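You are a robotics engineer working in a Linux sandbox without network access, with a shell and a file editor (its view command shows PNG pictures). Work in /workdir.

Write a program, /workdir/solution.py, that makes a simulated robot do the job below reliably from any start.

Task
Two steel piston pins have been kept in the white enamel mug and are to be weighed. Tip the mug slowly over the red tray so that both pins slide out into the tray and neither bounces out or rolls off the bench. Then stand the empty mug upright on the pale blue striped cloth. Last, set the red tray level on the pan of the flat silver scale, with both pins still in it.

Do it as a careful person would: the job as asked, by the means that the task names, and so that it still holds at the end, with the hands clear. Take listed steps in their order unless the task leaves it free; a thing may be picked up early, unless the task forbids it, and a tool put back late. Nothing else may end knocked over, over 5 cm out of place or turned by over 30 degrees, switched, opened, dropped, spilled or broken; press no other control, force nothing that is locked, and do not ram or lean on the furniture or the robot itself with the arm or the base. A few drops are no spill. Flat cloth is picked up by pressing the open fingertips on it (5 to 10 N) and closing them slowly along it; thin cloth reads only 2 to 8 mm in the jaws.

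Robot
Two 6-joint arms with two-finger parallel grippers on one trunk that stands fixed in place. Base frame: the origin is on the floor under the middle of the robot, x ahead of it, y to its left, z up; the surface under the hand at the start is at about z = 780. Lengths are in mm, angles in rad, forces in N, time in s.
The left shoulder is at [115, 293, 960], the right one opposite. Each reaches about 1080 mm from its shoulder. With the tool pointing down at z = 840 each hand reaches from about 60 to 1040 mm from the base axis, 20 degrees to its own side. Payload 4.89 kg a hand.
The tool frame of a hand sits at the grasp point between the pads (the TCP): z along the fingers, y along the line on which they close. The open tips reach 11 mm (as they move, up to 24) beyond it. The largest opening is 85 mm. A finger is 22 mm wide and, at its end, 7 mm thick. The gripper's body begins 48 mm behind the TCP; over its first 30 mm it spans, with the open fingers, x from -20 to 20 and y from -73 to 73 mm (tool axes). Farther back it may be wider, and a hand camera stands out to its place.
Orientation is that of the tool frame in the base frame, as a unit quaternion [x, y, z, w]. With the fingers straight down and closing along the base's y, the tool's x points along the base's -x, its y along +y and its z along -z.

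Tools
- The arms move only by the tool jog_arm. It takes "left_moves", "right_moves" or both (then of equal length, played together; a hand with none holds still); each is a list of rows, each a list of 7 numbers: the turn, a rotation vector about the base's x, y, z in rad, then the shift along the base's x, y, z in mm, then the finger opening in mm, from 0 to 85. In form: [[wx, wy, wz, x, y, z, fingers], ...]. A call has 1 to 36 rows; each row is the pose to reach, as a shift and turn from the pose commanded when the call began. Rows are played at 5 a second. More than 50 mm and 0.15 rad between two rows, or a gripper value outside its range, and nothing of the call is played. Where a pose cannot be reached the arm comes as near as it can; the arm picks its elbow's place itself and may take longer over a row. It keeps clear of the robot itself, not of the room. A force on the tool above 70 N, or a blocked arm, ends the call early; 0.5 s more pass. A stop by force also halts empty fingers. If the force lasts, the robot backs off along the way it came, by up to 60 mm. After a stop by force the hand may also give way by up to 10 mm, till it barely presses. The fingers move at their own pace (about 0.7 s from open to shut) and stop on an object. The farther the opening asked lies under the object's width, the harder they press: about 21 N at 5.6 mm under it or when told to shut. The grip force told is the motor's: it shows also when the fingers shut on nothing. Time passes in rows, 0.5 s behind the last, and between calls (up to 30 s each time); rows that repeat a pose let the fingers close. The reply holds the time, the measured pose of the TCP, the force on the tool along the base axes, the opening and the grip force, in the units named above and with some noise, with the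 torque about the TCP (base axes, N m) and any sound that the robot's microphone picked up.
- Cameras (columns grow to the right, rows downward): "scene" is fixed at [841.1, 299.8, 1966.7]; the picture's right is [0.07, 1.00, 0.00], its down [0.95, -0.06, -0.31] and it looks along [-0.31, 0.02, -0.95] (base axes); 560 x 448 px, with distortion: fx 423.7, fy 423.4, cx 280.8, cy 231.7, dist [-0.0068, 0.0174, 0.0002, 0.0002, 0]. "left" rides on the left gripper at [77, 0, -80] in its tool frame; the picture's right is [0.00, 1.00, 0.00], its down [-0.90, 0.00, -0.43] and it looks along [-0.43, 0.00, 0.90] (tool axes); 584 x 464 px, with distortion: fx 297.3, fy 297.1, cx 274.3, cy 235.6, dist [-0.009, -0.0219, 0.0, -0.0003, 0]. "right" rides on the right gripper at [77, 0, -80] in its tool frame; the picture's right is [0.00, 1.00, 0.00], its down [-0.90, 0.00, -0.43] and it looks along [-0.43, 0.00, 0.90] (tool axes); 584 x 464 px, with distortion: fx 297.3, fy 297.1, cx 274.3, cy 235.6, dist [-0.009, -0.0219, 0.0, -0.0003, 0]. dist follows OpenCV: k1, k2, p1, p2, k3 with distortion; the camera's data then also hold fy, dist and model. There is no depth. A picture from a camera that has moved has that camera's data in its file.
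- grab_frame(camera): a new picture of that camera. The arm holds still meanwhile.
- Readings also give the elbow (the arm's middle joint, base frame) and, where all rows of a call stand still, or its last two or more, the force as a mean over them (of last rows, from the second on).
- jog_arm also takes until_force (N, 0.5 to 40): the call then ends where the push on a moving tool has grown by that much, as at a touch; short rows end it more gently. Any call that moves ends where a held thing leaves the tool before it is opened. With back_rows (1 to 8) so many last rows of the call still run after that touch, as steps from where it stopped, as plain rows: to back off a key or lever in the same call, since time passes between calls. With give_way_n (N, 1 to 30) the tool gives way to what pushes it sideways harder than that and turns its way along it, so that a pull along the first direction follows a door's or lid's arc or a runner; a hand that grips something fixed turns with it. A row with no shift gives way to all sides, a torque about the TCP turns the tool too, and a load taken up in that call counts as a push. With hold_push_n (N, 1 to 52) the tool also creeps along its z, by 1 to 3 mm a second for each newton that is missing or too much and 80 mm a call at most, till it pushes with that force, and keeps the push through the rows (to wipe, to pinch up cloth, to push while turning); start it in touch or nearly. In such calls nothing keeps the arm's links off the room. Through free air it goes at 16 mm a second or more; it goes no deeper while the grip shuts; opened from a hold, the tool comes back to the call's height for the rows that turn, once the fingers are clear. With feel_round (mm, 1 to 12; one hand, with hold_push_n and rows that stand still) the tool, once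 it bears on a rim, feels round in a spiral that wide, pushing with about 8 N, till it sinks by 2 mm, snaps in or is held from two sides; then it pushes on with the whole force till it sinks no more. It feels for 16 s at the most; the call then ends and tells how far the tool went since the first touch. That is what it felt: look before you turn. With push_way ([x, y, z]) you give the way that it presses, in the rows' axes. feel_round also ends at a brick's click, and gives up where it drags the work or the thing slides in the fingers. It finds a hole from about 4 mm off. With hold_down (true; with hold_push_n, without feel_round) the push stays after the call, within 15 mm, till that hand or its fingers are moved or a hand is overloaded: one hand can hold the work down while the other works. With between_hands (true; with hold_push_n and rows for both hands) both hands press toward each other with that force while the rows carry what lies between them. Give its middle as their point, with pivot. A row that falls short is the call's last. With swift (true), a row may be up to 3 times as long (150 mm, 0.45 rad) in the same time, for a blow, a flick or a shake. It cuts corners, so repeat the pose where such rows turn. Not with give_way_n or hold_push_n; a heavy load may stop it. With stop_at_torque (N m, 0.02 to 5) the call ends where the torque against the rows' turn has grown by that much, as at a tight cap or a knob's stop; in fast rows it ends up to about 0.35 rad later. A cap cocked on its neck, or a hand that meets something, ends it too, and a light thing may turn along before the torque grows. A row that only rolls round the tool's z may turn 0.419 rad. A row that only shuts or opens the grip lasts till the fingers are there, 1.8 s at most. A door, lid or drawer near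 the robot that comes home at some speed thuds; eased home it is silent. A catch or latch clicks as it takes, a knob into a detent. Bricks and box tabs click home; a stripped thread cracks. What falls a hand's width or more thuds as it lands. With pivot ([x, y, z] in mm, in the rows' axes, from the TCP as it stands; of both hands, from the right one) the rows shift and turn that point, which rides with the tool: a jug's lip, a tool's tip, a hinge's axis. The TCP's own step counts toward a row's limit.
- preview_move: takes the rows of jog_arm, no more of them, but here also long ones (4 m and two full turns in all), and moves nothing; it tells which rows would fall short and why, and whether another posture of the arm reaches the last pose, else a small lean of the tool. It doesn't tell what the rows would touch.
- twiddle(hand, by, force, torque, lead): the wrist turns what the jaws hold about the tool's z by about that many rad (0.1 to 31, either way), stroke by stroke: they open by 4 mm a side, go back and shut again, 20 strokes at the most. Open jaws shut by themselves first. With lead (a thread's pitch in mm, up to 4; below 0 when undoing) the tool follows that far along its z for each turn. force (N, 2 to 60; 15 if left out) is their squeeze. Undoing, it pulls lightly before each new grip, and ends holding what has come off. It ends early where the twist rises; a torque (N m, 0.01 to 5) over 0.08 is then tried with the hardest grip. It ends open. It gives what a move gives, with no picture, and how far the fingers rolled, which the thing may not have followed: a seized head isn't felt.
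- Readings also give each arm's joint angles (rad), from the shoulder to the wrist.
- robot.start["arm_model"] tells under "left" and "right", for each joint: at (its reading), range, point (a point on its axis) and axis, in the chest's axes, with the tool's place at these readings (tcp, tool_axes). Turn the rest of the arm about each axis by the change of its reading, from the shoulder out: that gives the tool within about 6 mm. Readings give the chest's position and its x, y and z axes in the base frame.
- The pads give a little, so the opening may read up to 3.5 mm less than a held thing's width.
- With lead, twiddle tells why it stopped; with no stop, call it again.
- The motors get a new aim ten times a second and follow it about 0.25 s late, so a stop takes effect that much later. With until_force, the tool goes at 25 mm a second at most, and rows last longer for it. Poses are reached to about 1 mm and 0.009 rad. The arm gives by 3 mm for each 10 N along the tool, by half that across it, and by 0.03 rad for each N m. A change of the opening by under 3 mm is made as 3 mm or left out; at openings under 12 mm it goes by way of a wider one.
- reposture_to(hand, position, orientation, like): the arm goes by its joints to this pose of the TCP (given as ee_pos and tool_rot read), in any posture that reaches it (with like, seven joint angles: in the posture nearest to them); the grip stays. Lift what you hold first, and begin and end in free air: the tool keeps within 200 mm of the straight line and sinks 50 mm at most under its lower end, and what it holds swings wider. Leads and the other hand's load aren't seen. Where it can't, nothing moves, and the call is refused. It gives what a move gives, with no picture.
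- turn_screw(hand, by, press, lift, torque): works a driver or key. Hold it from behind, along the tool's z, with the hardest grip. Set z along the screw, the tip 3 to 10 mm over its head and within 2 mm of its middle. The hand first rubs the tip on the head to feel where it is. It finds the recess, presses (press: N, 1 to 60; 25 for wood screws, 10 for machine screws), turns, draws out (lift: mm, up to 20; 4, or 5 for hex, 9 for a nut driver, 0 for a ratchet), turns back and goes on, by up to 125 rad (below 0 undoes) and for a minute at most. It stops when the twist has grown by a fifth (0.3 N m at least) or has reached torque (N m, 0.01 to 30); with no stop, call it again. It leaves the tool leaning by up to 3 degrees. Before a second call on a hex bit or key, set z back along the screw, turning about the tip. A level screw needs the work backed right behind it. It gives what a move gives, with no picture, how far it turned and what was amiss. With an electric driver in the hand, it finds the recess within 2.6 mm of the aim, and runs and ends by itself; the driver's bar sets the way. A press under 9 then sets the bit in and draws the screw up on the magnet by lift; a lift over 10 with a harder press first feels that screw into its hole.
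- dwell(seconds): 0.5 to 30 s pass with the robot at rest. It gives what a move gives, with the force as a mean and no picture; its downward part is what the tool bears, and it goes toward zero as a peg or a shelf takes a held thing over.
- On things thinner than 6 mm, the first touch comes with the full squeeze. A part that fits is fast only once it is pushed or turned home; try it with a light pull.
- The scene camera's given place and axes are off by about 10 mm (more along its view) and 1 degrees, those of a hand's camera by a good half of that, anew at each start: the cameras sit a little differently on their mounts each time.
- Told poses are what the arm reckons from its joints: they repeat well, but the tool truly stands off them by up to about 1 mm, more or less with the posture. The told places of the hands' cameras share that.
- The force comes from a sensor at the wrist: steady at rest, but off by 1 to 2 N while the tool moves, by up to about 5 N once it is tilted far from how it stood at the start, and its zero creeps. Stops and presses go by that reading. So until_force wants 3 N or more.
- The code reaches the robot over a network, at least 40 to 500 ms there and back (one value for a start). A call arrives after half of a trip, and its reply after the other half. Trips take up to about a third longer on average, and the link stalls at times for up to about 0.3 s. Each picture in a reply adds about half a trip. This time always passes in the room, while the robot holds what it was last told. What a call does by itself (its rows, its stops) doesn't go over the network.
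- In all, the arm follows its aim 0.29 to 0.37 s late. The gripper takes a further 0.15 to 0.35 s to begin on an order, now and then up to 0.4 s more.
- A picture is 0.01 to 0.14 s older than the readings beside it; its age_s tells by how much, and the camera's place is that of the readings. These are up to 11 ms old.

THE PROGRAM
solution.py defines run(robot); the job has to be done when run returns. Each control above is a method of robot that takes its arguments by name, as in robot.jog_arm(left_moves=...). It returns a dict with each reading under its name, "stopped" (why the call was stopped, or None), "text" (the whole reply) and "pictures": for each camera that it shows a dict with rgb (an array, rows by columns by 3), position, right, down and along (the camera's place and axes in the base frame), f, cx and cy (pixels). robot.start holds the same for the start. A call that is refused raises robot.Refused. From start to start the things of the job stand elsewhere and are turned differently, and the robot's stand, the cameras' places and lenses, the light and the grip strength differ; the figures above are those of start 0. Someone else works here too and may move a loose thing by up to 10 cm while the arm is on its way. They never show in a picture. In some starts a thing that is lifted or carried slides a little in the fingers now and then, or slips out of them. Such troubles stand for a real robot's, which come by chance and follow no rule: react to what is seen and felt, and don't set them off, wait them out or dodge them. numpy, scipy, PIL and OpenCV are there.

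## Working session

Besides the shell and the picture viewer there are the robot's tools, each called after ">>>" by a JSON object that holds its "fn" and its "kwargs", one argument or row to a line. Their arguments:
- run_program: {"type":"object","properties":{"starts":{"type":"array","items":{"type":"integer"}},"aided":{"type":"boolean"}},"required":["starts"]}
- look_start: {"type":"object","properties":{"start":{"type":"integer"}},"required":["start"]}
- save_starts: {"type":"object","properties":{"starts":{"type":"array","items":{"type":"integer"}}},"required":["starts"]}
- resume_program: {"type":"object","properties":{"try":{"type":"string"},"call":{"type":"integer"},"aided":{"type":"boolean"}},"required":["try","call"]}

Start 0 reads:
time_s: 0.0
left_ee_pos: [413.9, 427.1, 1154.8]
left_tool_rot: [0.0, 1.0, 0.001, 0.0]
left_contact_force: [0.0, 0.0, 0.0]
left_ft_torque: [0.0, 0.0, 0.0]
left_grip_width: 85.1
left_gripper_force: 0.0
left_joint angles: [-0.407, -0.391, 0.0, 1.85, 1.459, 1.573, -0.407]
left_elbow: [-86.0, 349.9, 1352.9]
right_ee_pos: [474.5, 2.7, 1107.0]
right_tool_rot: [0.0, 1.0, 0.0, 0.001]
right_contact_force: [0.0, 0.0, 0.0]
right_ft_torque: [0.0, 0.0, 0.0]
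right_grip_width: 85.1
right_gripper_force: 0.1
right_joint angles: [0.567, 0.202, 0.0, 1.438, 1.641, 1.571, 0.567]
right_elbow: [127.9, -368.1, 1376.0]
chest position: [0.1, 0.1, 960.1]
chest axes: [[1.0, -0.0002, 0.0], [0.0002, 1.0, 0.0], [0.0, 0.0, 1.0]]
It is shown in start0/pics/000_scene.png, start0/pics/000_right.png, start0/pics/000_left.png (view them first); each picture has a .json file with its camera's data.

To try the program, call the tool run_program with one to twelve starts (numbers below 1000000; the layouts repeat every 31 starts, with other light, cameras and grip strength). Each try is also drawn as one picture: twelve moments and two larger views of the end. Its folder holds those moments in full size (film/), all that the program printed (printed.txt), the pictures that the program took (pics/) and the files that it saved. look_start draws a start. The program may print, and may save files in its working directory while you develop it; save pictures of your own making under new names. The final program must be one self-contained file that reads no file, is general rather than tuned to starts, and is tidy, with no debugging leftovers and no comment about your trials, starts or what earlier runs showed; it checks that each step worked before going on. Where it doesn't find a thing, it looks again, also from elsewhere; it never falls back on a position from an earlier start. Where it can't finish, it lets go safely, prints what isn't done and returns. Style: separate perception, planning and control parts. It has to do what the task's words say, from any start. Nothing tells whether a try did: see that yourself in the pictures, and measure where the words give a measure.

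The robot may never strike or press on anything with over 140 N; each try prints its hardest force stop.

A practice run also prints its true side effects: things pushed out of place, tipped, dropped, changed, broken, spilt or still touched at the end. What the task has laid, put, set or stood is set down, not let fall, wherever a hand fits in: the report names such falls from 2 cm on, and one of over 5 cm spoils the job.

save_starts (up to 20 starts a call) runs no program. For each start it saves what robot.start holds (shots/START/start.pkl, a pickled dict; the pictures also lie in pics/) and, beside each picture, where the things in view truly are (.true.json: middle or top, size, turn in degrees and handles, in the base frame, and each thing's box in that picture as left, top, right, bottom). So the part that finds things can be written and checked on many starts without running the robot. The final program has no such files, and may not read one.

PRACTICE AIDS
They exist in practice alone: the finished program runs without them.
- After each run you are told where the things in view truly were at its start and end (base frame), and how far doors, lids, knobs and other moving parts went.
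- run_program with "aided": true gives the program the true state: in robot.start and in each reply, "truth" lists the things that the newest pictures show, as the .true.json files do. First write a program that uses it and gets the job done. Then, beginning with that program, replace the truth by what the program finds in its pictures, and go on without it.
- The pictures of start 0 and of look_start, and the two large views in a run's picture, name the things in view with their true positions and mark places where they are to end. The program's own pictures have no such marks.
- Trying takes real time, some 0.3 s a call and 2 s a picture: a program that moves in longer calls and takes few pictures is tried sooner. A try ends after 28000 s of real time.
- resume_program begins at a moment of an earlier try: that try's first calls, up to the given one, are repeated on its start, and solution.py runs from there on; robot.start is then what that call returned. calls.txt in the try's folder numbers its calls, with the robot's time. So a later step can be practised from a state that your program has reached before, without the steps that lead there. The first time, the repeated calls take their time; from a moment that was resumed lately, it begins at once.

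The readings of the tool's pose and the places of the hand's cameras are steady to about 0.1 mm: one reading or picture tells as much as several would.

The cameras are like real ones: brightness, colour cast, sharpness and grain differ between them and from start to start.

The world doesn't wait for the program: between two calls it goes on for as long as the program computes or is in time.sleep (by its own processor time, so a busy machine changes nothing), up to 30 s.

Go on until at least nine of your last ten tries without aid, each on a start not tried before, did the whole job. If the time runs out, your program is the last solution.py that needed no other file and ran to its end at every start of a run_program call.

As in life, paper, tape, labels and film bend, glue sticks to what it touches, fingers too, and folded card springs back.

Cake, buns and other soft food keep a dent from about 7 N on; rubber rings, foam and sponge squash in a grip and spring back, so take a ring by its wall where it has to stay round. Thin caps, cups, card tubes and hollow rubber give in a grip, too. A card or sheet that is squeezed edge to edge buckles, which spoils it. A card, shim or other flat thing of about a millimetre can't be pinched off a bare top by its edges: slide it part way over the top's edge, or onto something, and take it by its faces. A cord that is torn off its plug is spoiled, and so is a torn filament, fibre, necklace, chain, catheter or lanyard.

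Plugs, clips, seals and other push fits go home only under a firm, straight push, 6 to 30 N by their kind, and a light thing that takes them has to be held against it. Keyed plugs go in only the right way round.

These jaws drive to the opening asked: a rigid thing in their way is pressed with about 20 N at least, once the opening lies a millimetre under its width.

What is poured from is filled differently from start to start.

```bash
cd /workdir; ls -laR . | head -50; cat start0/pics/*.json; nproc; free -g; python3 -V; pip list 2>/dev/null
```

```text
.:
total 16
drwxr-xr-x  4 agent agent 4096 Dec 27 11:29 .
drwxr-xr-x 22 root  root  4096 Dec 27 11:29 ..
drwxr-xr-x  2 agent agent 4096 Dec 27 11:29 pics
drwxr-xr-x  3 agent agent 4096 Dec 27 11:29 start0

./pics:
total 8
drwxr-xr-x 2 agent agent 4096 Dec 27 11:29 .
drwxr-xr-x 4 agent agent 4096 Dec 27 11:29 ..

./start0:
total 12
drwxr-xr-x 3 agent agent 4096 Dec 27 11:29 .
drwxr-xr-x 4 agent agent 4096 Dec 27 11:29 ..
drwxr-xr-x 2 agent agent 4096 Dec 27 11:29 pics

./start0/pics:
total 1248
drwxr-xr-x 2 agent agent   4096 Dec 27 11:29 .
drwxr-xr-x 3 agent agent   4096 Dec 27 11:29 ..
-rw-r--r-- 1 agent agent    268 Jan  1  1970 000_left.json
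-rw-r--r-- 1 agent agent 426018 Jan  1  1970 000_left.png
-rw-r--r-- 1 agent agent    265 Jan  1  1970 000_right.json
-rw-r--r-- 1 agent agent 429368 Jan  1  1970 000_right.png
-rw-r--r-- 1 agent agent    272 Jan  1  1970 000_scene.json
-rw-r--r-- 1 agent agent 394501 Jan  1  1970 000_scene.png
{"position": [337.2, 428.4, 1234.3], "right": [-0.0003, 1.0, 0.0019], "down": [0.903, -0.0005, 0.4295], "along": [0.4295, 0.0018, -0.903], "f": 297.3, "cx": 274.3, "cy": 235.6, "fy": 297.1, "dist": [-0.009, -0.0219, 0.0, -0.0003, 0], "model": "radial", "age_s": 0.022}{"position": [397.3, 3.1, 1186.1], "right": [-0.0006, 1.0, -0.0], "down": [0.9025, 0.0006, 0.4307], "along": [0.4307, 0.0003, -0.9025], "f": 297.3, "cx": 274.3, "cy": 235.6, "fy": 297.1, "dist": [-0.009, -0.0219, 0.0, -0.0003, 0], "model": "radial", "age_s": 0.043}{"position": [841.1, 299.8, 1966.7], "right": [0.068, 0.9977, 0.0], "down": [0.9486, -0.0647, -0.3099], "along": [-0.3092, 0.0211, -0.9508], "f": 423.7, "cx": 280.8, "cy": 231.7, "fy": 423.4, "dist": [-0.0068, 0.0174, 0.0002, 0.0002, 0], "model": "radial", "age_s": 0.051}2
               total        used        free      shared  buff/cache   available
Mem:               3           0           3           0           0           3
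Swap:              0           0           0
Python 3.13.15
```

View /workdir/start0/pics/000_scene.png

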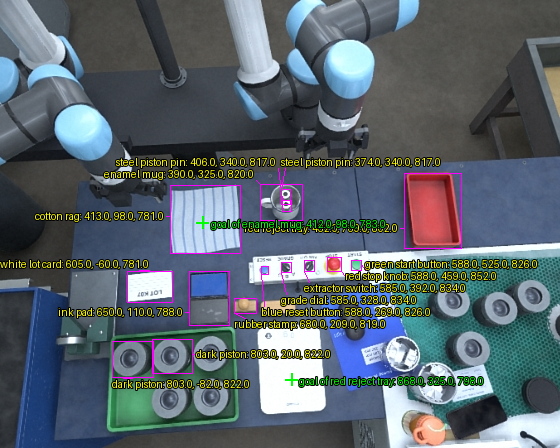

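View /workdir/start0/pics/000_right.png

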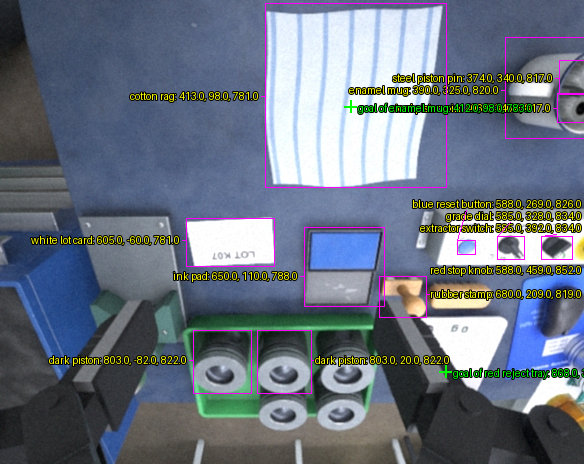

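View /workdir/start0/pics/000_left.png

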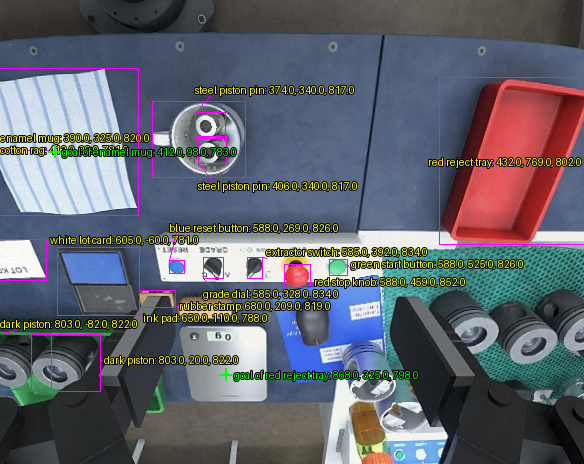

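>>> {"fn": "save_starts", "kwargs": {
  "starts": [0,1,2,3,4,5,6,7,8,9,10,11,12,13,14,15,16,17,18,19]
}}

```text
shots/0: start.pkl, pics/000_scene.true.json, pics/000_right.true.json, pics/000_left.true.json
shots/1: start.pkl, pics/000_scene.true.json, pics/000_right.true.json, pics/000_left.true.json
shots/2: start.pkl, pics/000_scene.true.json, pics/000_right.true.json, pics/000_left.true.json
shots/3: start.pkl, pics/000_scene.true.json, pics/000_right.true.json, pics/000_left.true.json
shots/4: start.pkl, pics/000_scene.true.json, pics/000_right.true.json, pics/000_left.true.json
shots/5: start.pkl, pics/000_scene.true.json, pics/000_right.true.json, pics/000_left.true.json
shots/6: start.pkl, pics/000_scene.true.json, pics/000_right.true.json, pics/000_left.true.json
shots/7: start.pkl, pics/000_scene.true.json, pics/000_right.true.json, pics/000_left.true.json
shots/8: start.pkl, pics/000_scene.true.json, pics/000_right.true.json, pics/000_left.true.json
shots/9: start.pkl, pics/000_scene.true.json, pics/000_right.true.json, pics/000_left.true.json
shots/10: start.pkl, pics/000_scene.true.json, pics/000_right.true.json, pics/000_left.true.json
shots/11: start.pkl, pics/000_scene.true.json, pics/000_right.true.json, pics/000_left.true.json
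shots/12: start.pkl, pics/000_scene.true.json, pics/000_right.true.json, pics/000_left.true.json
shots/13: start.pkl, pics/000_scene.true.json, pics/000_right.true.json, pics/000_left.true.json
shots/14: start.pkl, pics/000_scene.true.json, pics/000_right.true.json, pics/000_left.true.json
shots/15: start.pkl, pics/000_scene.true.json, pics/000_right.true.json, pics/000_left.true.json
shots/16: start.pkl, pics/000_scene.true.json, pics/000_right.true.json, pics/000_left.true.json
shots/17: start.pkl, pics/000_scene.true.json, pics/000_right.true.json, pics/000_left.true.json
shots/18: start.pkl, pics/000_scene.true.json, pics/000_right.true.json, pics/000_left.true.json
shots/19: start.pkl, pics/000_scene.true.json, pics/000_right.true.json, pics/000_left.true.json
```

```bash
cd /workdir; ls shots/0 shots/0/pics; cat shots/0/pics/000_scene.true.json; echo; python3 -c "
import pickle
d=pickle.load(open('shots/0/start.pkl','rb'))
for k,v in d.items():
    if k=='pictures':
        for c,p in v.items(): print(c,{a:(b if a!='rgb' else b.shape) for a,b in p.items()})
    else: print(k,repr(v))
import cv2,scipy,numpy,PIL
print(cv2.__version__,scipy.__version__,numpy.__version__)
"; python3 -c "import matplotlib; print(matplotlib.__version__)"; python3 -c "import mujoco"; python3 -c "import sklearn"; python3 -c "import torch"
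```

```text
shots/0:
pics
start.pkl

shots/0/pics:
000_left.json
000_left.png
000_left.true.json
000_right.json
000_right.png
000_right.true.json
000_scene.json
000_scene.png
000_scene.true.json
{"time_s": 0.0, "things": [{"name": "enamel mug", "centre": [390.0, 325.0, 820.0], "size": [118.0, 86.0, 80.0], "yaw": -90.0, "tilt": 0, "foot_top_z": [780.0, 860.0], "handles": [[390.0, 268.0, 831.0]], "box": [260, 184, 302, 220]}, {"name": "red reject tray", "centre": [432.0, 769.0, 802.0], "size": [220.0, 130.0, 45.0], "yaw": -3.0, "tilt": 0, "foot_top_z": [780.0, 825.0], "box": [404, 173, 461, 248]}, {"name": "steel piston pin", "centre": [374.0, 340.0, 817.0], "size": [26.0, 26.0, 66.0], "yaw": -90.0, "tilt": 0, "foot_top_z": [784.0, 850.0], "box": [281, 189, 290, 204]}, {"name": "steel piston pin", "centre": [406.0, 340.0, 817.0], "size": [26.0, 26.0, 66.0], "yaw": -90.0, "tilt": 0, "foot_top_z": [784.0, 850.0], "box": [282, 200, 291, 211]}, {"name": "cotton rag", "centre": [413.0, 98.0, 781.0], "corners": [[513.0, 5.0, 781.0], [505.0, 202.0, 781.0], [306.0, 195.0, 781.0], [314.0, -3.0, 781.0]], "top_z": 782.0, "own_corners": [[306.0, 195.0, 781.0], [314.0, -3.0, 781.0], [513.0, 5.0, 781.0], [505.0, 202.0, 781.0]], "lies_open": 1.0, "box": [170, 185, 240, 253]}, {"name": "bench scale pan", "top": [868.0, 325.0, 798.0], "size": [146.0, 140.0], "yaw": -90.0}, {"name": "red stop knob", "centre": [588.0, 459.0, 852.0], "handles": [[588.0, 459.0, 855.0]], "moves": "slides", "axis": [0.0, 0.0, -1.0], "now": 0.0, "shut_open": [0.0, 7.0], "box": [327, 257, 341, 271]}, {"name": "white lot card", "centre": [605.0, -60.0, 781.0], "size": [127.0, 76.0, 2.0], "yaw": -87.0, "tilt": 0, "foot_top_z": [780.0, 782.0], "box": [127, 271, 172, 302]}, {"name": "extractor switch", "centre": [585.0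, 392.0, 834.0], "handles": [[585.0, 392.0, 840.0]], "moves": "turns", "axis": [0.0, 0.0, -1.0], "pivot": [585.0, 392.0, 826.0], "now": 40.0, "shut_open": [-40.0, 40.0], "box": [304, 260, 314, 271]}, {"name": "ink pad", "centre": [650.0, 110.0, 788.0], "size": [110.0, 144.0, 16.0], "yaw": -90.0, "tilt": 0, "foot_top_z": [780.0, 796.0], "box": [189, 271, 229, 325]}, {"name": "grade dial", "centre": [585.0, 328.0, 834.0], "handles": [[585.0, 328.0, 840.0]], "moves": "turns", "axis": [0.0, 0.0, -1.0], "pivot": [585.0, 328.0, 826.0], "now": -45.0, "shut_open": [-45.0, 45.0], "box": [281, 262, 291, 272]}, {"name": "green start button", "centre": [588.0, 525.0, 826.0], "handles": [[588.0, 525.0, 830.0]], "moves": "slides", "axis": [0.0, 0.0, -1.0], "now": -0.0, "shut_open": [0.0, 2.0], "box": [351, 260, 361, 270]}, {"name": "blue reset button", "centre": [588.0, 269.0, 826.0], "handles": [[588.0, 269.0, 830.0]], "moves": "slides", "axis": [0.0, 0.0, -1.0], "now": -0.0, "shut_open": [0.0, 2.0], "box": [261, 266, 268, 274]}, {"name": "rubber stamp", "centre": [680.0, 209.0, 819.0], "size": [62.0, 32.0, 78.0], "yaw": -90.0, "tilt": 0, "foot_top_z": [780.0, 858.0], "handles": [[680.0, 209.0, 841.0]], "box": [234, 298, 256, 313]}, {"name": "dark piston", "centre": [803.0, 20.0, 822.0], "size": [86.0, 86.0, 76.0], "yaw": -15.0, "tilt": 0, "foot_top_z": [784.0, 860.0], "box": [152, 339, 192, 373]}, {"name": "dark piston", "centre": [803.0, -82.0, 822.0], "size": [86.0, 86.0, 76.0], "yaw": 60.0, "tilt": 0, "foot_top_z": [784.0, 860.0], "box": [112, 341, 153, 377]}]}
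stopped None
text 'time_s: 0.0\nleft_ee_pos: [413.9, 427.1, 1154.8]\nleft_tool_rot: [0.0, 1.0, 0.001, 0.0]\nleft_contact_force: [0.0, 0.0, 0.0]\nleft_ft_torque: [0.0, 0.0, 0.0]\nleft_grip_width: 85.1\nleft_gripper_force: 0.0\nleft_joint angles: [-0.407, -0.391, 0.0, 1.85, 1.459, 1.573, -0.407]\nleft_elbow: [-86.0, 349.9, 1352.9]\nright_ee_pos: [474.5, 2.7, 1107.0]\nright_tool_rot: [0.0, 1.0, 0.0, 0.001]\nright_contact_force: [0.0, 0.0, 0.0]\nright_ft_torque: [0.0, 0.0, 0.0]\nright_grip_width: 85.1\nright_gripper_force: 0.1\nright_joint angles: [0.567, 0.202, 0.0, 1.438, 1.641, 1.571, 0.567]\nright_elbow: [127.9, -368.1, 1376.0]\nchest position: [0.1, 0.1, 960.1]\nchest axes: [[1.0, -0.0002, 0.0], [0.0002, 1.0, 0.0], [0.0, 0.0, 1.0]]'
time_s 0.0
left_ee_pos [413.9, 427.1, 1154.8]
left_tool_rot [0.0, 1.0, 0.001, 0.0]
left_contact_force [0.0, 0.0, 0.0]
left_ft_torque [0.0, 0.0, 0.0]
left_grip_width 85.1
left_gripper_force 0.0
left_joint angles [-0.407, -0.391, 0.0, 1.85, 1.459, 1.573, -0.407]
left_elbow [-86.0, 349.9, 1352.9]
right_ee_pos [474.5, 2.7, 1107.0]
right_tool_rot [0.0, 1.0, 0.0, 0.001]
right_contact_force [0.0, 0.0, 0.0]
right_ft_torque [0.0, 0.0, 0.0]
right_grip_width 85.1
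right_gripper_force 0.1
right_joint angles [0.567, 0.202, 0.0, 1.438, 1.641, 1.571, 0.567]
right_elbow [127.9, -368.1, 1376.0]
chest position [0.1, 0.1, 960.1]
chest axes [[1.0, -0.0002, 0.0], [0.0002, 1.0, 0.0], [0.0, 0.0, 1.0]]
scene {'position': array([ 841.1,  299.8, 1966.7]), 'right': array([0.068 , 0.9977, 0.    ]), 'down': array([ 0.9486, -0.0647, -0.3099]), 'along': array([-0.3092,  0.0211, -0.9508]), 'f': 423.7, 'cx': 280.8, 'cy': 231.7, 'fy': 423.4, 'dist': array([-0.0068,  0.0174,  0.0002,  0.0002,  0.    ]), 'model': 'radial', 'age_s': 0.051, 'rgb': (448, 560, 3)}
right {'position': array([ 397.3,    3.1, 1186.1]), 'right': array([-6.e-04,  1.e+00, -0.e+00]), 'down': array([9.025e-01, 6.000e-04, 4.307e-01]), 'along': array([ 4.307e-01,  3.000e-04, -9.025e-01]), 'f': 297.3, 'cx': 274.3, 'cy': 235.6, 'fy': 297.1, 'dist': array([-0.009 , -0.0219,  0.    , -0.0003,  0.    ]), 'model': 'radial', 'age_s': 0.043, 'rgb': (464, 584, 3)}
left {'position': array([ 337.2,  428.4, 1234.3]), 'right': array([-3.0e-04,  1.0e+00,  1.9e-03]), 'down': array([ 9.030e-01, -5.000e-04,  4.295e-01]), 'along': array([ 0.4295,  0.0018, -0.903 ]), 'f': 297.3, 'cx': 274.3, 'cy': 235.6, 'fy': 297.1, 'dist': array([-0.009 , -0.0219,  0.    , -0.0003,  0.    ]), 'model': 'radial', 'age_s': 0.022, 'rgb': (464, 584, 3)}
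arm_model {'left': {'at': [-0.40666, -0.39008, 0.0, 1.84935, 1.45997, 1.57254, -0.40684], 'range': [[-2.96706, 2.96706], [-1.65806, 1.95477], [0.0, 0.0], [0.03491, 2.86234], [-1.15192, 4.76475], [-2.96706, 2.96706], [-3.05433, 3.05433]], 'point': [[60.0, 420.0, 0.0], [114.6, 293.3, 0.0], [114.6, 293.3, 0.0], [-85.7, 349.6, 393.1], [272.1, 503.7, 436.7], [322.3, 387.1, 436.7], [414.2, 426.8, 336.7]], 'axis': [[0.0, 0.0, -1.0], [-0.3955, 0.9185, 0.0], [0.0, 0.0, 0.0], [-0.3955, 0.9185, 0.0], [0.3955, -0.9185, 0.0], [0.9185, 0.3955, 0.0006], [0.0001, -0.0018, 1.0]], 'slides': [False, False, False, False, False, False, False], 'tcp': [414.2, 427.1, 194.7], 'tool_axes': [[-1.0, 0.0002, 0.0001], [0.0002, 1.0, 0.0018], [-0.0001, 0.0018, -1.0]]}, 'right': {'at': [0.56741, 0.20298, 0.0, 1.4378, 1.64148, 1.57132, 0.56723], 'range': [[-2.96706, 2.96706], [-1.65806, 1.95477], [0.0, 0.0], [0.03491, 2.86234], [-1.15192, 4.76475], [-2.96706, 2.96706], [-3.05433, 3.05433]], 'point': [[60.0, -420.0, 0.0], [-14.2, -303.6, 0.0], [-14.2, -303.6, 0.0], [128.5, -368.1, 416.3], [458.3, -157.9, 388.9], [390.0, -50.8, 388.9], [474.4, 2.9, 289.0]], 'axis': [[0.0, 0.0, 1.0], [-0.5374, 0.8433, 0.0], [0.0, 0.0, 0.0], [-0.5374, 0.8433, 0.0], [0.5374, -0.8433, 0.0], [-0.8433, -0.5374, -0.0008], [0.0009, 0.0, -1.0]], 'slides': [False, False, False, False, False, False, False], 'tcp': [474.6, 2.9, 146.9], 'tool_axes': [[-1.0, -0.0001, -0.0009], [-0.0001, 1.0, 0.0], [0.0009, 0.0, -1.0]]}}
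4.12.0 1.16.1 2.3.5Traceback (most recent call last):
  File "<string>", line 1, in <module>
    import matplotlib; print(matplotlib.__version__)
    ^^^^^^^^^^^^^^^^^
ModuleNotFoundError: No module named 'matplotlib'
Traceback (most recent call last):
  File "<string>", line 1, in <module>
    import sklearn
ModuleNotFoundError: No module named 'sklearn'
Traceback (most recent call last):
  File "<string>", line 1, in <module>
    import torch
ModuleNotFoundError: No module named 'torch'
```

```bash
cd /workdir; mkdir -p tools view; cat > tools/summ.py <<'E'
import json,glob,pickle,sys,os
for s in sorted(int(x) for x in os.listdir('shots')):
    th={}
    for c in ['scene','left','right']:
        f=f'shots/{s}/pics/000_{c}.true.json'
        if not os.path.exists(f): continue
        for t in json.load(open(f))['things']:
            th.setdefault((t['name'],tuple(t.get('centre',t.get('top')))),t)
    d=pickle.load(open(f'shots/{s}/start.pkl','rb'))
    print('==',s,d['left_ee_pos'],d['right_ee_pos'],d['chest position'],d['pictures']['scene']['position'],d['pictures']['scene']['f'],d['pictures']['scene']['rgb'].shape,d['pictures']['left']['f'],d['pictures']['left']['rgb'].shape)
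    for (n,c),t in th.items():
        if any(k in n for k in ['mug','tray','pin','rag','scale']):
            print('   ',n,c,t.get('size'),t.get('yaw'),t.get('handles',''),t.get('foot_top_z',''),t.get('corners',''))
    print('    other:',sorted(set(n for n,c in th if not any(k in n for k in ['mug','tray','pin','rag','scale']))))
E
python3 tools/summ.py
cat > tools/mont.py <<'E'
import sys,cv2,numpy as np
out=sys.argv[1]; cols=int(sys.argv[2]); sc=float(sys.argv[3]); fs=sys.argv[4:]
ims=[cv2.imread(f) for f in fs]
ims=[cv2.resize(i,None,fx=sc,fy=sc,interpolation=cv2.INTER_AREA if sc<1 else cv2.INTER_CUBIC) for i in ims]
h=max(i.shape[0] for i in ims);w=max(i.shape[1] for i in ims)
rows=(len(ims)+cols-1)//cols
M=np.zeros((rows*h,cols*w,3),np.uint8)
for k,i in enumerate(ims):
    cv2.putText(i,fs[k][-28:],(3,12),0,0.4,(0,255,255),1)
    M[k//cols*h:k//cols*h+i.shape[0],k%cols*w:k%cols*w+i.shape[1]]=i
cv2.imwrite(out,M)
E
python3 tools/mont.py view/a.png 3 1 shots/{0,1,2,3,4,5,6,7,8}/pics/000_scene.png
```

```text
== 0 [413.9, 427.1, 1154.8] [474.5, 2.7, 1107.0] [0.1, 0.1, 960.1] [ 841.1  299.8 1966.7] 423.7 (448, 560, 3) 297.3 (464, 584, 3)
    enamel mug (390.0, 325.0, 820.0) [118.0, 86.0, 80.0] -90.0 [[390.0, 268.0, 831.0]] [780.0, 860.0] 
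    red reject tray (432.0, 769.0, 802.0) [220.0, 130.0, 45.0] -3.0  [780.0, 825.0] 
    steel piston pin (374.0, 340.0, 817.0) [26.0, 26.0, 66.0] -90.0  [784.0, 850.0] 
    steel piston pin (406.0, 340.0, 817.0) [26.0, 26.0, 66.0] -90.0  [784.0, 850.0] 
    cotton rag (413.0, 98.0, 781.0) None None   [[513.0, 5.0, 781.0], [505.0, 202.0, 781.0], [306.0, 195.0, 781.0], [314.0, -3.0, 781.0]]
    bench scale pan (868.0, 325.0, 798.0) [146.0, 140.0] -90.0   
    other: ['blue reset button', 'dark piston', 'extractor switch', 'grade dial', 'green start button', 'ink pad', 'red stop knob', 'rubber stamp', 'white lot card']
== 1 [412.9, 493.5, 1136.0] [387.7, 28.8, 1211.4] [-0.0, -0.0, 959.9] [ 874.4  322.4 1921.8] 442.0 (448, 560, 3) 297.3 (464, 584, 3)
    enamel mug (390.0, 375.0, 820.0) [118.0, 86.0, 80.0] -90.0 [[390.0, 318.0, 831.0]] [780.0, 860.0] 
    red reject tray (460.0, 682.0, 802.0) [220.0, 130.0, 45.0] -98.0  [780.0, 825.0] 
    steel piston pin (374.0, 390.0, 817.0) [26.0, 26.0, 66.0] -90.0  [784.0, 850.0] 
    steel piston pin (406.0, 390.0, 817.0) [26.0, 26.0, 66.0] -90.0  [784.0, 850.0] 
    cotton rag (413.0, 148.0, 781.0) None None   [[513.0, 55.0, 781.0], [505.0, 252.0, 781.0], [306.0, 245.0, 781.0], [314.0, 47.0, 781.0]]
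    bench scale pan (868.0, 375.0, 798.0) [146.0, 140.0] -90.0   
    other: ['blue reset button', 'extractor switch', 'grade dial', 'green start button', 'red stop knob']
== 2 [404.2, 548.8, 1172.3] [473.9, 20.9, 1178.3] [0.0, -0.0, 960.1] [ 518.   475.5 1997.5] 418.7 (448, 560, 3) 297.3 (464, 584, 3)
    enamel mug (340.0, 325.0, 820.0) [118.0, 86.0, 80.0] -90.0 [[340.0, 268.0, 831.0]] [780.0, 860.0] 
    red reject tray (379.0, 697.0, 802.0) [220.0, 130.0, 45.0] 71.0  [780.0, 825.0] 
    steel piston pin (324.0, 340.0, 817.0) [26.0, 26.0, 66.0] -90.0  [784.0, 850.0] 
    steel piston pin (356.0, 340.0, 817.0) [26.0, 26.0, 66.0] -90.0  [784.0, 850.0] 
    cotton rag (363.0, 98.0, 781.0) None None   [[463.0, 5.0, 781.0], [455.0, 202.0, 781.0], [256.0, 195.0, 781.0], [264.0, -3.0, 781.0]]
    bench scale pan (818.0, 325.0, 798.0) [146.0, 140.0] -90.0   
    other: ['blue reset button', 'dark piston', 'extractor switch', 'grade dial', 'green start button', 'ink pad', 'red stop knob', 'rubber stamp', 'white lot card']
== 3 [456.8, 596.0, 1143.9] [388.1, 5.5, 1195.3] [0.2, 0.0, 960.2] [ 771.8  548.3 2002.4] 443.9 (448, 560, 3) 297.3 (464, 584, 3)
    enamel mug (340.0, 325.0, 820.0) [118.0, 86.0, 80.0] -90.0 [[340.0, 268.0, 831.0]] [780.0, 860.0] 
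    red reject tray (302.0, 811.0, 802.0) [220.0, 130.0, 45.0] -172.0  [780.0, 825.0] 
    steel piston pin (324.0, 340.0, 817.0) [26.0, 26.0, 66.0] -90.0  [784.0, 850.0] 
    steel piston pin (356.0, 340.0, 817.0) [26.0, 26.0, 66.0] -90.0  [784.0, 850.0] 
    cotton rag (363.0, 98.0, 781.0) None None   [[463.0, 5.0, 781.0], [455.0, 202.0, 781.0], [256.0, 195.0, 781.0], [264.0, -3.0, 781.0]]
    bench scale pan (818.0, 325.0, 798.0) [146.0, 140.0] -90.0   
    other: ['computer mouse', 'dark piston', 'extractor switch', 'grade dial', 'green start button', 'red stop knob']
== 4 [466.6, 555.1, 1202.9] [382.6, 63.0, 1163.4] [0.0, 0.0, 959.9] [ 850.4  314.8 1940.6] 439.5 (448, 560, 3) 297.3 (464, 584, 3)
    enamel mug (390.0, 375.0, 820.0) [118.0, 86.0, 80.0] -90.0 [[390.0, 318.0, 831.0]] [780.0, 860.0] 
    red reject tray (456.0, 712.0, 802.0) [220.0, 130.0, 45.0] -100.0  [780.0, 825.0] 
    steel piston pin (374.0, 390.0, 817.0) [26.0, 26.0, 66.0] -90.0  [784.0, 850.0] 
    steel piston pin (406.0, 390.0, 817.0) [26.0, 26.0, 66.0] -90.0  [784.0, 850.0] 
    cotton rag (413.0, 148.0, 781.0) None None   [[513.0, 55.0, 781.0], [505.0, 252.0, 781.0], [306.0, 245.0, 781.0], [314.0, 47.0, 781.0]]
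    bench scale pan (868.0, 375.0, 798.0) [146.0, 140.0] -90.0   
    other: ['extractor switch', 'grade dial', 'green start button', 'red stop knob', 'white lot card']
== 5 [419.6, 481.8, 1181.3] [381.6, 70.8, 1179.5] [0.0, 0.0, 960.0] [ 851.4  392.6 1906.1] 455.1 (448, 560, 3) 297.3 (464, 584, 3)
    enamel mug (340.0, 375.0, 820.0) [118.0, 86.0, 80.0] -90.0 [[340.0, 318.0, 831.0]] [780.0, 860.0] 
    red reject tray (374.0, 653.0, 802.0) [220.0, 130.0, 45.0] 37.0  [780.0, 825.0] 
    steel piston pin (324.0, 390.0, 817.0) [26.0, 26.0, 66.0] -90.0  [784.0, 850.0] 
    steel piston pin (356.0, 390.0, 817.0) [26.0, 26.0, 66.0] -90.0  [784.0, 850.0] 
    cotton rag (363.0, 148.0, 781.0) None None   [[463.0, 55.0, 781.0], [455.0, 252.0, 781.0], [256.0, 245.0, 781.0], [264.0, 47.0, 781.0]]
    bench scale pan (818.0, 375.0, 798.0) [146.0, 140.0] -90.0   
    other: ['blue reset button', 'extractor switch', 'grade dial', 'green start button', 'red stop knob', 'white lot card']
== 6 [520.4, 538.5, 1209.9] [387.8, 15.7, 1181.7] [0.1, 0.1, 960.0] [ 674.4   98.6 1939.6] 387.0 (448, 560, 3) 297.3 (464, 584, 3)
    enamel mug (340.0, 225.0, 820.0) [118.0, 86.0, 80.0] -90.0 [[340.0, 168.0, 831.0]] [780.0, 860.0] 
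    red reject tray (308.0, 557.0, 802.0) [220.0, 130.0, 45.0] -73.0  [780.0, 825.0] 
    steel piston pin (324.0, 240.0, 817.0) [26.0, 26.0, 66.0] -90.0  [784.0, 850.0] 
    steel piston pin (356.0, 240.0, 817.0) [26.0, 26.0, 66.0] -90.0  [784.0, 850.0] 
    cotton rag (363.0, -2.0, 781.0) None None   [[463.0, -95.0, 781.0], [455.0, 102.0, 781.0], [256.0, 95.0, 781.0], [264.0, -103.0, 781.0]]
    bench scale pan (818.0, 225.0, 798.0) [146.0, 140.0] -90.0   
    other: ['blue reset button', 'dark piston', 'extractor switch', 'grade dial', 'green start button', 'ink pad', 'red stop knob']
== 7 [417.4, 568.0, 1181.0] [473.6, 24.0, 1156.0] [-0.0, -0.0, 959.8] [ 857.4  121.9 1902.5] 422.8 (448, 560, 3) 297.3 (464, 584, 3)
    enamel mug (340.0, 275.0, 820.0) [118.0, 86.0, 80.0] -90.0 [[340.0, 218.0, 831.0]] [780.0, 860.0] 
    red reject tray (394.0, 608.0, 802.0) [220.0, 130.0, 45.0] -115.0  [780.0, 825.0] 
    steel piston pin (324.0, 290.0, 817.0) [26.0, 26.0, 66.0] -90.0  [784.0, 850.0] 
    steel piston pin (356.0, 290.0, 817.0) [26.0, 26.0, 66.0] -90.0  [784.0, 850.0] 
    cotton rag (363.0, 48.0, 781.0) None None   [[463.0, -45.0, 781.0], [455.0, 152.0, 781.0], [256.0, 145.0, 781.0], [264.0, -53.0, 781.0]]
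    bench scale pan (818.0, 275.0, 798.0) [146.0, 140.0] -90.0   
    other: ['blue reset button', 'dark piston', 'extractor switch', 'grade dial', 'green start button', 'ink pad', 'red stop knob', 'rubber stamp', 'white lot card']
== 8 [502.1, 580.6, 1157.1] [383.1, 61.7, 1119.7] [0.0, -0.1, 960.1] [ 670.5  326.7 1937.8] 393.5 (448, 560, 3) 297.3 (464, 584, 3)
    enamel mug (390.0, 375.0, 820.0) [118.0, 86.0, 80.0] -90.0 [[390.0, 318.0, 831.0]] [780.0, 860.0] 
    red reject tray (384.0, 594.0, 802.0) [220.0, 130.0, 45.0] 52.0  [780.0, 825.0] 
    steel piston pin (374.0, 390.0, 817.0) [26.0, 26.0, 66.0] -90.0  [784.0, 850.0] 
    steel piston pin (406.0, 390.0, 817.0) [26.0, 26.0, 66.0] -90.0  [784.0, 850.0] 
    cotton rag (413.0, 148.0, 781.0) None None   [[513.0, 55.0, 781.0], [505.0, 252.0, 781.0], [306.0, 245.0, 781.0], [314.0, 47.0, 781.0]]
    bench scale pan (868.0, 375.0, 798.0) [146.0, 140.0] -90.0   
    other: ['blue reset button', 'computer mouse', 'dark piston', 'extractor switch', 'grade dial', 'green start button', 'ink pad', 'red stop knob', 'white lot card']
== 9 [328.0, 506.2, 1173.7] [474.3, 8.8, 1177.8] [0.1, 0.0, 960.0] [ 662.5  277.  2319. ] 525.7 (448, 560, 3) 297.3 (464, 584, 3)
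    enamel mug (390.0, 325.0, 820.0) [118.0, 86.0, 80.0] -90.0 [[390.0, 268.0, 831.0]] [780.0, 860.0] 
    red reject tray (444.0, 632.0, 802.0) [220.0, 130.0, 45.0] -136.0  [780.0, 825.0] 
    steel piston pin (374.0, 340.0, 817.0) [26.0, 26.0, 66.0] -90.0  [784.0, 850.0] 
    steel piston pin (406.0, 340.0, 817.0) [26.0, 26.0, 66.0] -90.0  [784.0, 850.0] 
    cotton rag (413.0, 98.0, 781.0) None None   [[513.0, 5.0, 781.0], [505.0, 202.0, 781.0], [306.0, 195.0, 781.0], [314.0, -3.0, 781.0]]
    bench scale pan (868.0, 325.0, 798.0) [146.0, 140.0] -90.0   
    other: ['extractor switch', 'green start button', 'ink pad', 'red stop knob', 'white lot card']
== 10 [415.2, 501.8, 1107.4] [383.4, 61.1, 1119.1] [0.1, 0.0, 960.0] [ 638.3  150.1 1999.2] 424.0 (448, 560, 3) 297.3 (464, 584, 3)
    enamel mug (340.0, 375.0, 820.0) [118.0, 86.0, 80.0] -90.0 [[340.0, 318.0, 831.0]] [780.0, 860.0] 
    red reject tray (311.0, 822.0, 802.0) [220.0, 130.0, 45.0] -25.0  [780.0, 825.0] 
    steel piston pin (324.0, 390.0, 817.0) [26.0, 26.0, 66.0] -90.0  [784.0, 850.0] 
    steel piston pin (356.0, 390.0, 817.0) [26.0, 26.0, 66.0] -90.0  [784.0, 850.0] 
    cotton rag (363.0, 148.0, 781.0) None None   [[463.0, 55.0, 781.0], [455.0, 252.0, 781.0], [256.0, 245.0, 781.0], [264.0, 47.0, 781.0]]
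    bench scale pan (818.0, 375.0, 798.0) [146.0, 140.0] -90.0   
    other: ['blue reset button', 'computer mouse', 'extractor switch', 'grade dial', 'green start button', 'ink pad', 'red stop knob', 'rubber stamp', 'small cleaning brush', 'white lot card']
== 11 [422.8, 469.0, 1211.9] [472.1, 44.9, 1132.2] [0.0, -0.1, 960.0] [ 617.7  315.  1976.9] 395.5 (448, 560, 3) 297.3 (464, 584, 3)
    enamel mug (390.0, 375.0, 820.0) [118.0, 86.0, 80.0] -90.0 [[390.0, 318.0, 831.0]] [780.0, 860.0] 
    red reject tray (430.0, 698.0, 802.0) [220.0, 130.0, 45.0] 77.0  [780.0, 825.0] 
    steel piston pin (374.0, 390.0, 817.0) [26.0, 26.0, 66.0] -90.0  [784.0, 850.0] 
    steel piston pin (406.0, 390.0, 817.0) [26.0, 26.0, 66.0] -90.0  [784.0, 850.0] 
    cotton rag (413.0, 148.0, 781.0) None None   [[513.0, 55.0, 781.0], [505.0, 252.0, 781.0], [306.0, 245.0, 781.0], [314.0, 47.0, 781.0]]
    bench scale pan (868.0, 375.0, 798.0) [146.0, 140.0] -90.0   
    other: ['blue reset button', 'dark piston', 'extractor switch', 'grade dial', 'green start button', 'ink pad', 'red stop knob', 'rubber stamp', 'white lot card']
== 12 [374.3, 484.1, 1139.9] [473.3, 28.3, 1154.6] [0.1, -0.0, 959.9] [ 873.1  231.  1862.1] 407.1 (448, 560, 3) 297.3 (464, 584, 3)
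    enamel mug (340.0, 275.0, 820.0) [118.0, 86.0, 80.0] -90.0 [[340.0, 218.0, 831.0]] [780.0, 860.0] 
    red reject tray (356.0, 488.0, 802.0) [220.0, 130.0, 45.0] -148.0  [780.0, 825.0] 
    steel piston pin (324.0, 290.0, 817.0) [26.0, 26.0, 66.0] -90.0  [784.0, 850.0] 
    steel piston pin (356.0, 290.0, 817.0) [26.0, 26.0, 66.0] -90.0  [784.0, 850.0] 
    cotton rag (363.0, 48.0, 781.0) None None   [[463.0, -45.0, 781.0], [455.0, 152.0, 781.0], [256.0, 145.0, 781.0], [264.0, -53.0, 781.0]]
    bench scale pan (818.0, 275.0, 798.0) [146.0, 140.0] -90.0   
    other: ['blue reset button', 'dark piston', 'extractor switch', 'grade dial', 'green start button', 'ink pad', 'red stop knob', 'rubber stamp', 'white lot card']
== 13 [338.0, 447.0, 1177.3] [472.4, 44.6, 1142.7] [0.0, -0.0, 960.0] [ 814.3   85.5 1865.6] 429.8 (448, 560, 3) 297.3 (464, 584, 3)
    enamel mug (340.0, 325.0, 820.0) [118.0, 86.0, 80.0] -90.0 [[340.0, 268.0, 831.0]] [780.0, 860.0] 
    red reject tray (342.0, 539.0, 802.0) [220.0, 130.0, 45.0] 77.0  [780.0, 825.0] 
    steel piston pin (324.0, 340.0, 817.0) [26.0, 26.0, 66.0] -90.0  [784.0, 850.0] 
    steel piston pin (356.0, 340.0, 817.0) [26.0, 26.0, 66.0] -90.0  [784.0, 850.0] 
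    cotton rag (363.0, 98.0, 781.0) None None   [[463.0, 5.0, 781.0], [455.0, 202.0, 781.0], [256.0, 195.0, 781.0], [264.0, -3.0, 781.0]]
    bench scale pan (818.0, 325.0, 798.0) [146.0, 140.0] -90.0   
    other: ['blue reset button', 'dark piston', 'extractor switch', 'gauge needle', 'grade dial', 'green start button', 'ink pad', 'red stop knob', 'rubber stamp', 'white lot card']
== 14 [460.3, 568.0, 1186.3] [388.3, 10.2, 1205.5] [0.1, -0.0, 960.0] [ 748.2  194.  2012.9] 389.0 (448, 560, 3) 297.3 (464, 584, 3)
    enamel mug (390.0, 275.0, 820.0) [118.0, 86.0, 80.0] -90.0 [[390.0, 218.0, 831.0]] [780.0, 860.0] 
    red reject tray (421.0, 767.0, 802.0) [220.0, 130.0, 45.0] 129.0  [780.0, 825.0] 
    steel piston pin (374.0, 290.0, 817.0) [26.0, 26.0, 66.0] -90.0  [784.0, 850.0] 
    steel piston pin (406.0, 290.0, 817.0) [26.0, 26.0, 66.0] -90.0  [784.0, 850.0] 
    cotton rag (413.0, 48.0, 781.0) None None   [[513.0, -45.0, 781.0], [505.0, 152.0, 781.0], [306.0, 145.0, 781.0], [314.0, -53.0, 781.0]]
    bench scale pan (868.0, 275.0, 798.0) [146.0, 140.0] -90.0   
    other: ['extractor switch', 'green start button', 'red stop knob']
== 15 [367.6, 480.6, 1194.8] [473.9, 16.1, 1119.7] [-0.0, -0.2, 959.8] [ 625.   124.5 1907.2] 404.7 (448, 560, 3) 297.3 (464, 584, 3)
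    enamel mug (340.0, 325.0, 820.0) [118.0, 86.0, 80.0] -90.0 [[340.0, 268.0, 831.0]] [780.0, 860.0] 
    red reject tray (329.0, 513.0, 802.0) [220.0, 130.0, 45.0] -22.0  [780.0, 825.0] 
    steel piston pin (324.0, 340.0, 817.0) [26.0, 26.0, 66.0] -90.0  [784.0, 850.0] 
    steel piston pin (356.0, 340.0, 817.0) [26.0, 26.0, 66.0] -90.0  [784.0, 850.0] 
    cotton rag (363.0, 98.0, 781.0) None None   [[463.0, 5.0, 781.0], [455.0, 202.0, 781.0], [256.0, 195.0, 781.0], [264.0, -3.0, 781.0]]
    bench scale pan (818.0, 325.0, 798.0) [146.0, 140.0] -90.0   
    other: ['blue reset button', 'dark piston', 'extractor switch', 'green start button', 'ink pad', 'red stop knob', 'rubber stamp', 'white lot card']
== 16 [355.8, 509.1, 1140.4] [386.3, 31.5, 1216.7] [0.2, 0.2, 959.9] [ 643.5  295.8 2003.8] 388.5 (448, 560, 3) 297.3 (464, 584, 3)
    enamel mug (340.0, 375.0, 820.0) [118.0, 86.0, 80.0] -90.0 [[340.0, 318.0, 831.0]] [780.0, 860.0] 
    red reject tray (399.0, 792.0, 802.0) [220.0, 130.0, 45.0] -136.0  [780.0, 825.0] 
    steel piston pin (324.0, 390.0, 817.0) [26.0, 26.0, 66.0] -90.0  [784.0, 850.0] 
    steel piston pin (356.0, 390.0, 817.0) [26.0, 26.0, 66.0] -90.0  [784.0, 850.0] 
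    cotton rag (363.0, 148.0, 781.0) None None   [[463.0, 55.0, 781.0], [455.0, 252.0, 781.0], [256.0, 245.0, 781.0], [264.0, 47.0, 781.0]]
    bench scale pan (818.0, 375.0, 798.0) [146.0, 140.0] -90.0   
    other: ['blue reset button', 'extractor switch', 'grade dial', 'green start button', 'red stop knob']
== 17 [417.5, 546.6, 1155.2] [382.1, 67.5, 1173.0] [-0.0, 0.2, 959.9] [ 867.5  234.1 1871.9] 399.7 (448, 560, 3) 297.3 (464, 584, 3)
    enamel mug (340.0, 325.0, 820.0) [118.0, 86.0, 80.0] -90.0 [[340.0, 268.0, 831.0]] [780.0, 860.0] 
    red reject tray (318.0, 537.0, 802.0) [220.0, 130.0, 45.0] -132.0  [780.0, 825.0] 
    steel piston pin (324.0, 340.0, 817.0) [26.0, 26.0, 66.0] -90.0  [784.0, 850.0] 
    steel piston pin (356.0, 340.0, 817.0) [26.0, 26.0, 66.0] -90.0  [784.0, 850.0] 
    cotton rag (363.0, 98.0, 781.0) None None   [[463.0, 5.0, 781.0], [455.0, 202.0, 781.0], [256.0, 195.0, 781.0], [264.0, -3.0, 781.0]]
    bench scale pan (818.0, 325.0, 798.0) [146.0, 140.0] -90.0   
    other: ['blue reset button', 'computer mouse', 'extractor switch', 'grade dial', 'green start button', 'ink pad', 'red stop knob', 'white lot card']
== 18 [316.4, 462.8, 1160.0] [472.3, 42.0, 1148.8] [0.1, 0.0, 959.9] [ 790.7  708.8 1959.8] 522.1 (448, 560, 3) 297.3 (464, 584, 3)
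    enamel mug (340.0, 325.0, 820.0) [118.0, 86.0, 80.0] -90.0 [[340.0, 268.0, 831.0]] [780.0, 860.0] 
    red reject tray (358.0, 782.0, 802.0) [220.0, 130.0, 45.0] -127.0  [780.0, 825.0] 
    steel piston pin (324.0, 340.0, 817.0) [26.0, 26.0, 66.0] -90.0  [784.0, 850.0] 
    steel piston pin (356.0, 340.0, 817.0) [26.0, 26.0, 66.0] -90.0  [784.0, 850.0] 
    cotton rag (363.0, 98.0, 781.0) None None   [[463.0, 5.0, 781.0], [455.0, 202.0, 781.0], [256.0, 195.0, 781.0], [264.0, -3.0, 781.0]]
    bench scale pan (818.0, 325.0, 798.0) [146.0, 140.0] -90.0   
    other: ['blue reset button', 'dark piston', 'extractor switch', 'grade dial', 'green start button', 'ink pad', 'red stop knob', 'rubber stamp', 'white lot card']
== 19 [510.5, 578.7, 1188.6] [381.5, 73.8, 1195.3] [-0.1, -0.1, 960.0] [ 583.3  507.5 2012.9] 351.5 (448, 560, 3) 297.3 (464, 584, 3)
    enamel mug (390.0, 375.0, 820.0) [118.0, 86.0, 80.0] -90.0 [[390.0, 318.0, 831.0]] [780.0, 860.0] 
    red reject tray (352.0, 819.0, 802.0) [220.0, 130.0, 45.0] 4.0  [780.0, 825.0] 
    steel piston pin (374.0, 390.0, 817.0) [26.0, 26.0, 66.0] -90.0  [784.0, 850.0] 
    steel piston pin (406.0, 390.0, 817.0) [26.0, 26.0, 66.0] -90.0  [784.0, 850.0] 
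    cotton rag (413.0, 148.0, 781.0) None None   [[513.0, 55.0, 781.0], [505.0, 252.0, 781.0], [306.0, 245.0, 781.0], [314.0, 47.0, 781.0]]
    bench scale pan (868.0, 375.0, 798.0) [146.0, 140.0] -90.0   
    other: ['computer mouse', 'extractor switch', 'grade dial', 'green start button', 'red stop knob']
```

View /workdir/view/a.png

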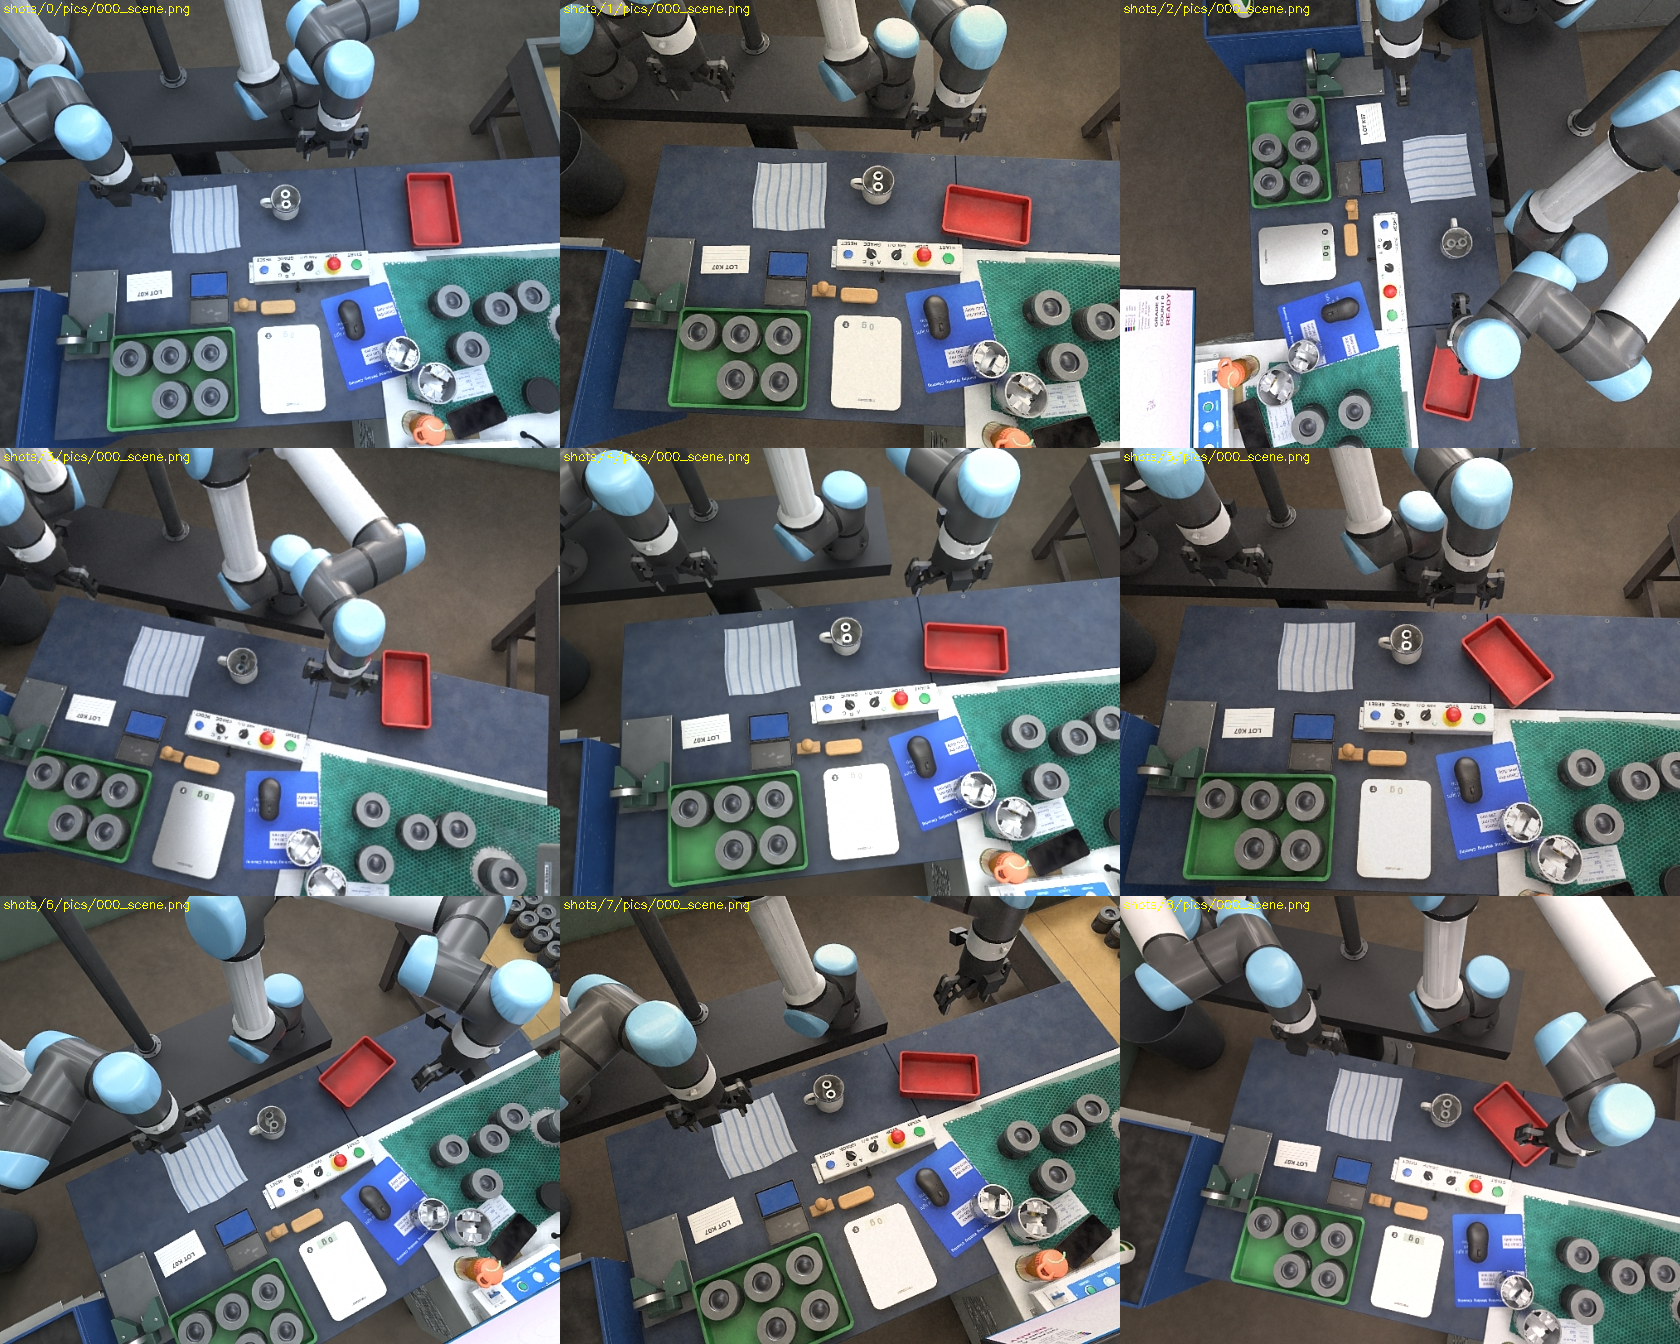

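```bash
cd /workdir; python3 tools/mont.py view/a.png 4 0.85 shots/{9,10,11,12,13,14,15,16,17,18,19}/pics/000_scene.png; python3 tools/mont.py view/b.png 3 1 shots/{0,1,2,3,5,6,12,13,15}/pics/000_left.png
```

```text
(no output)
```

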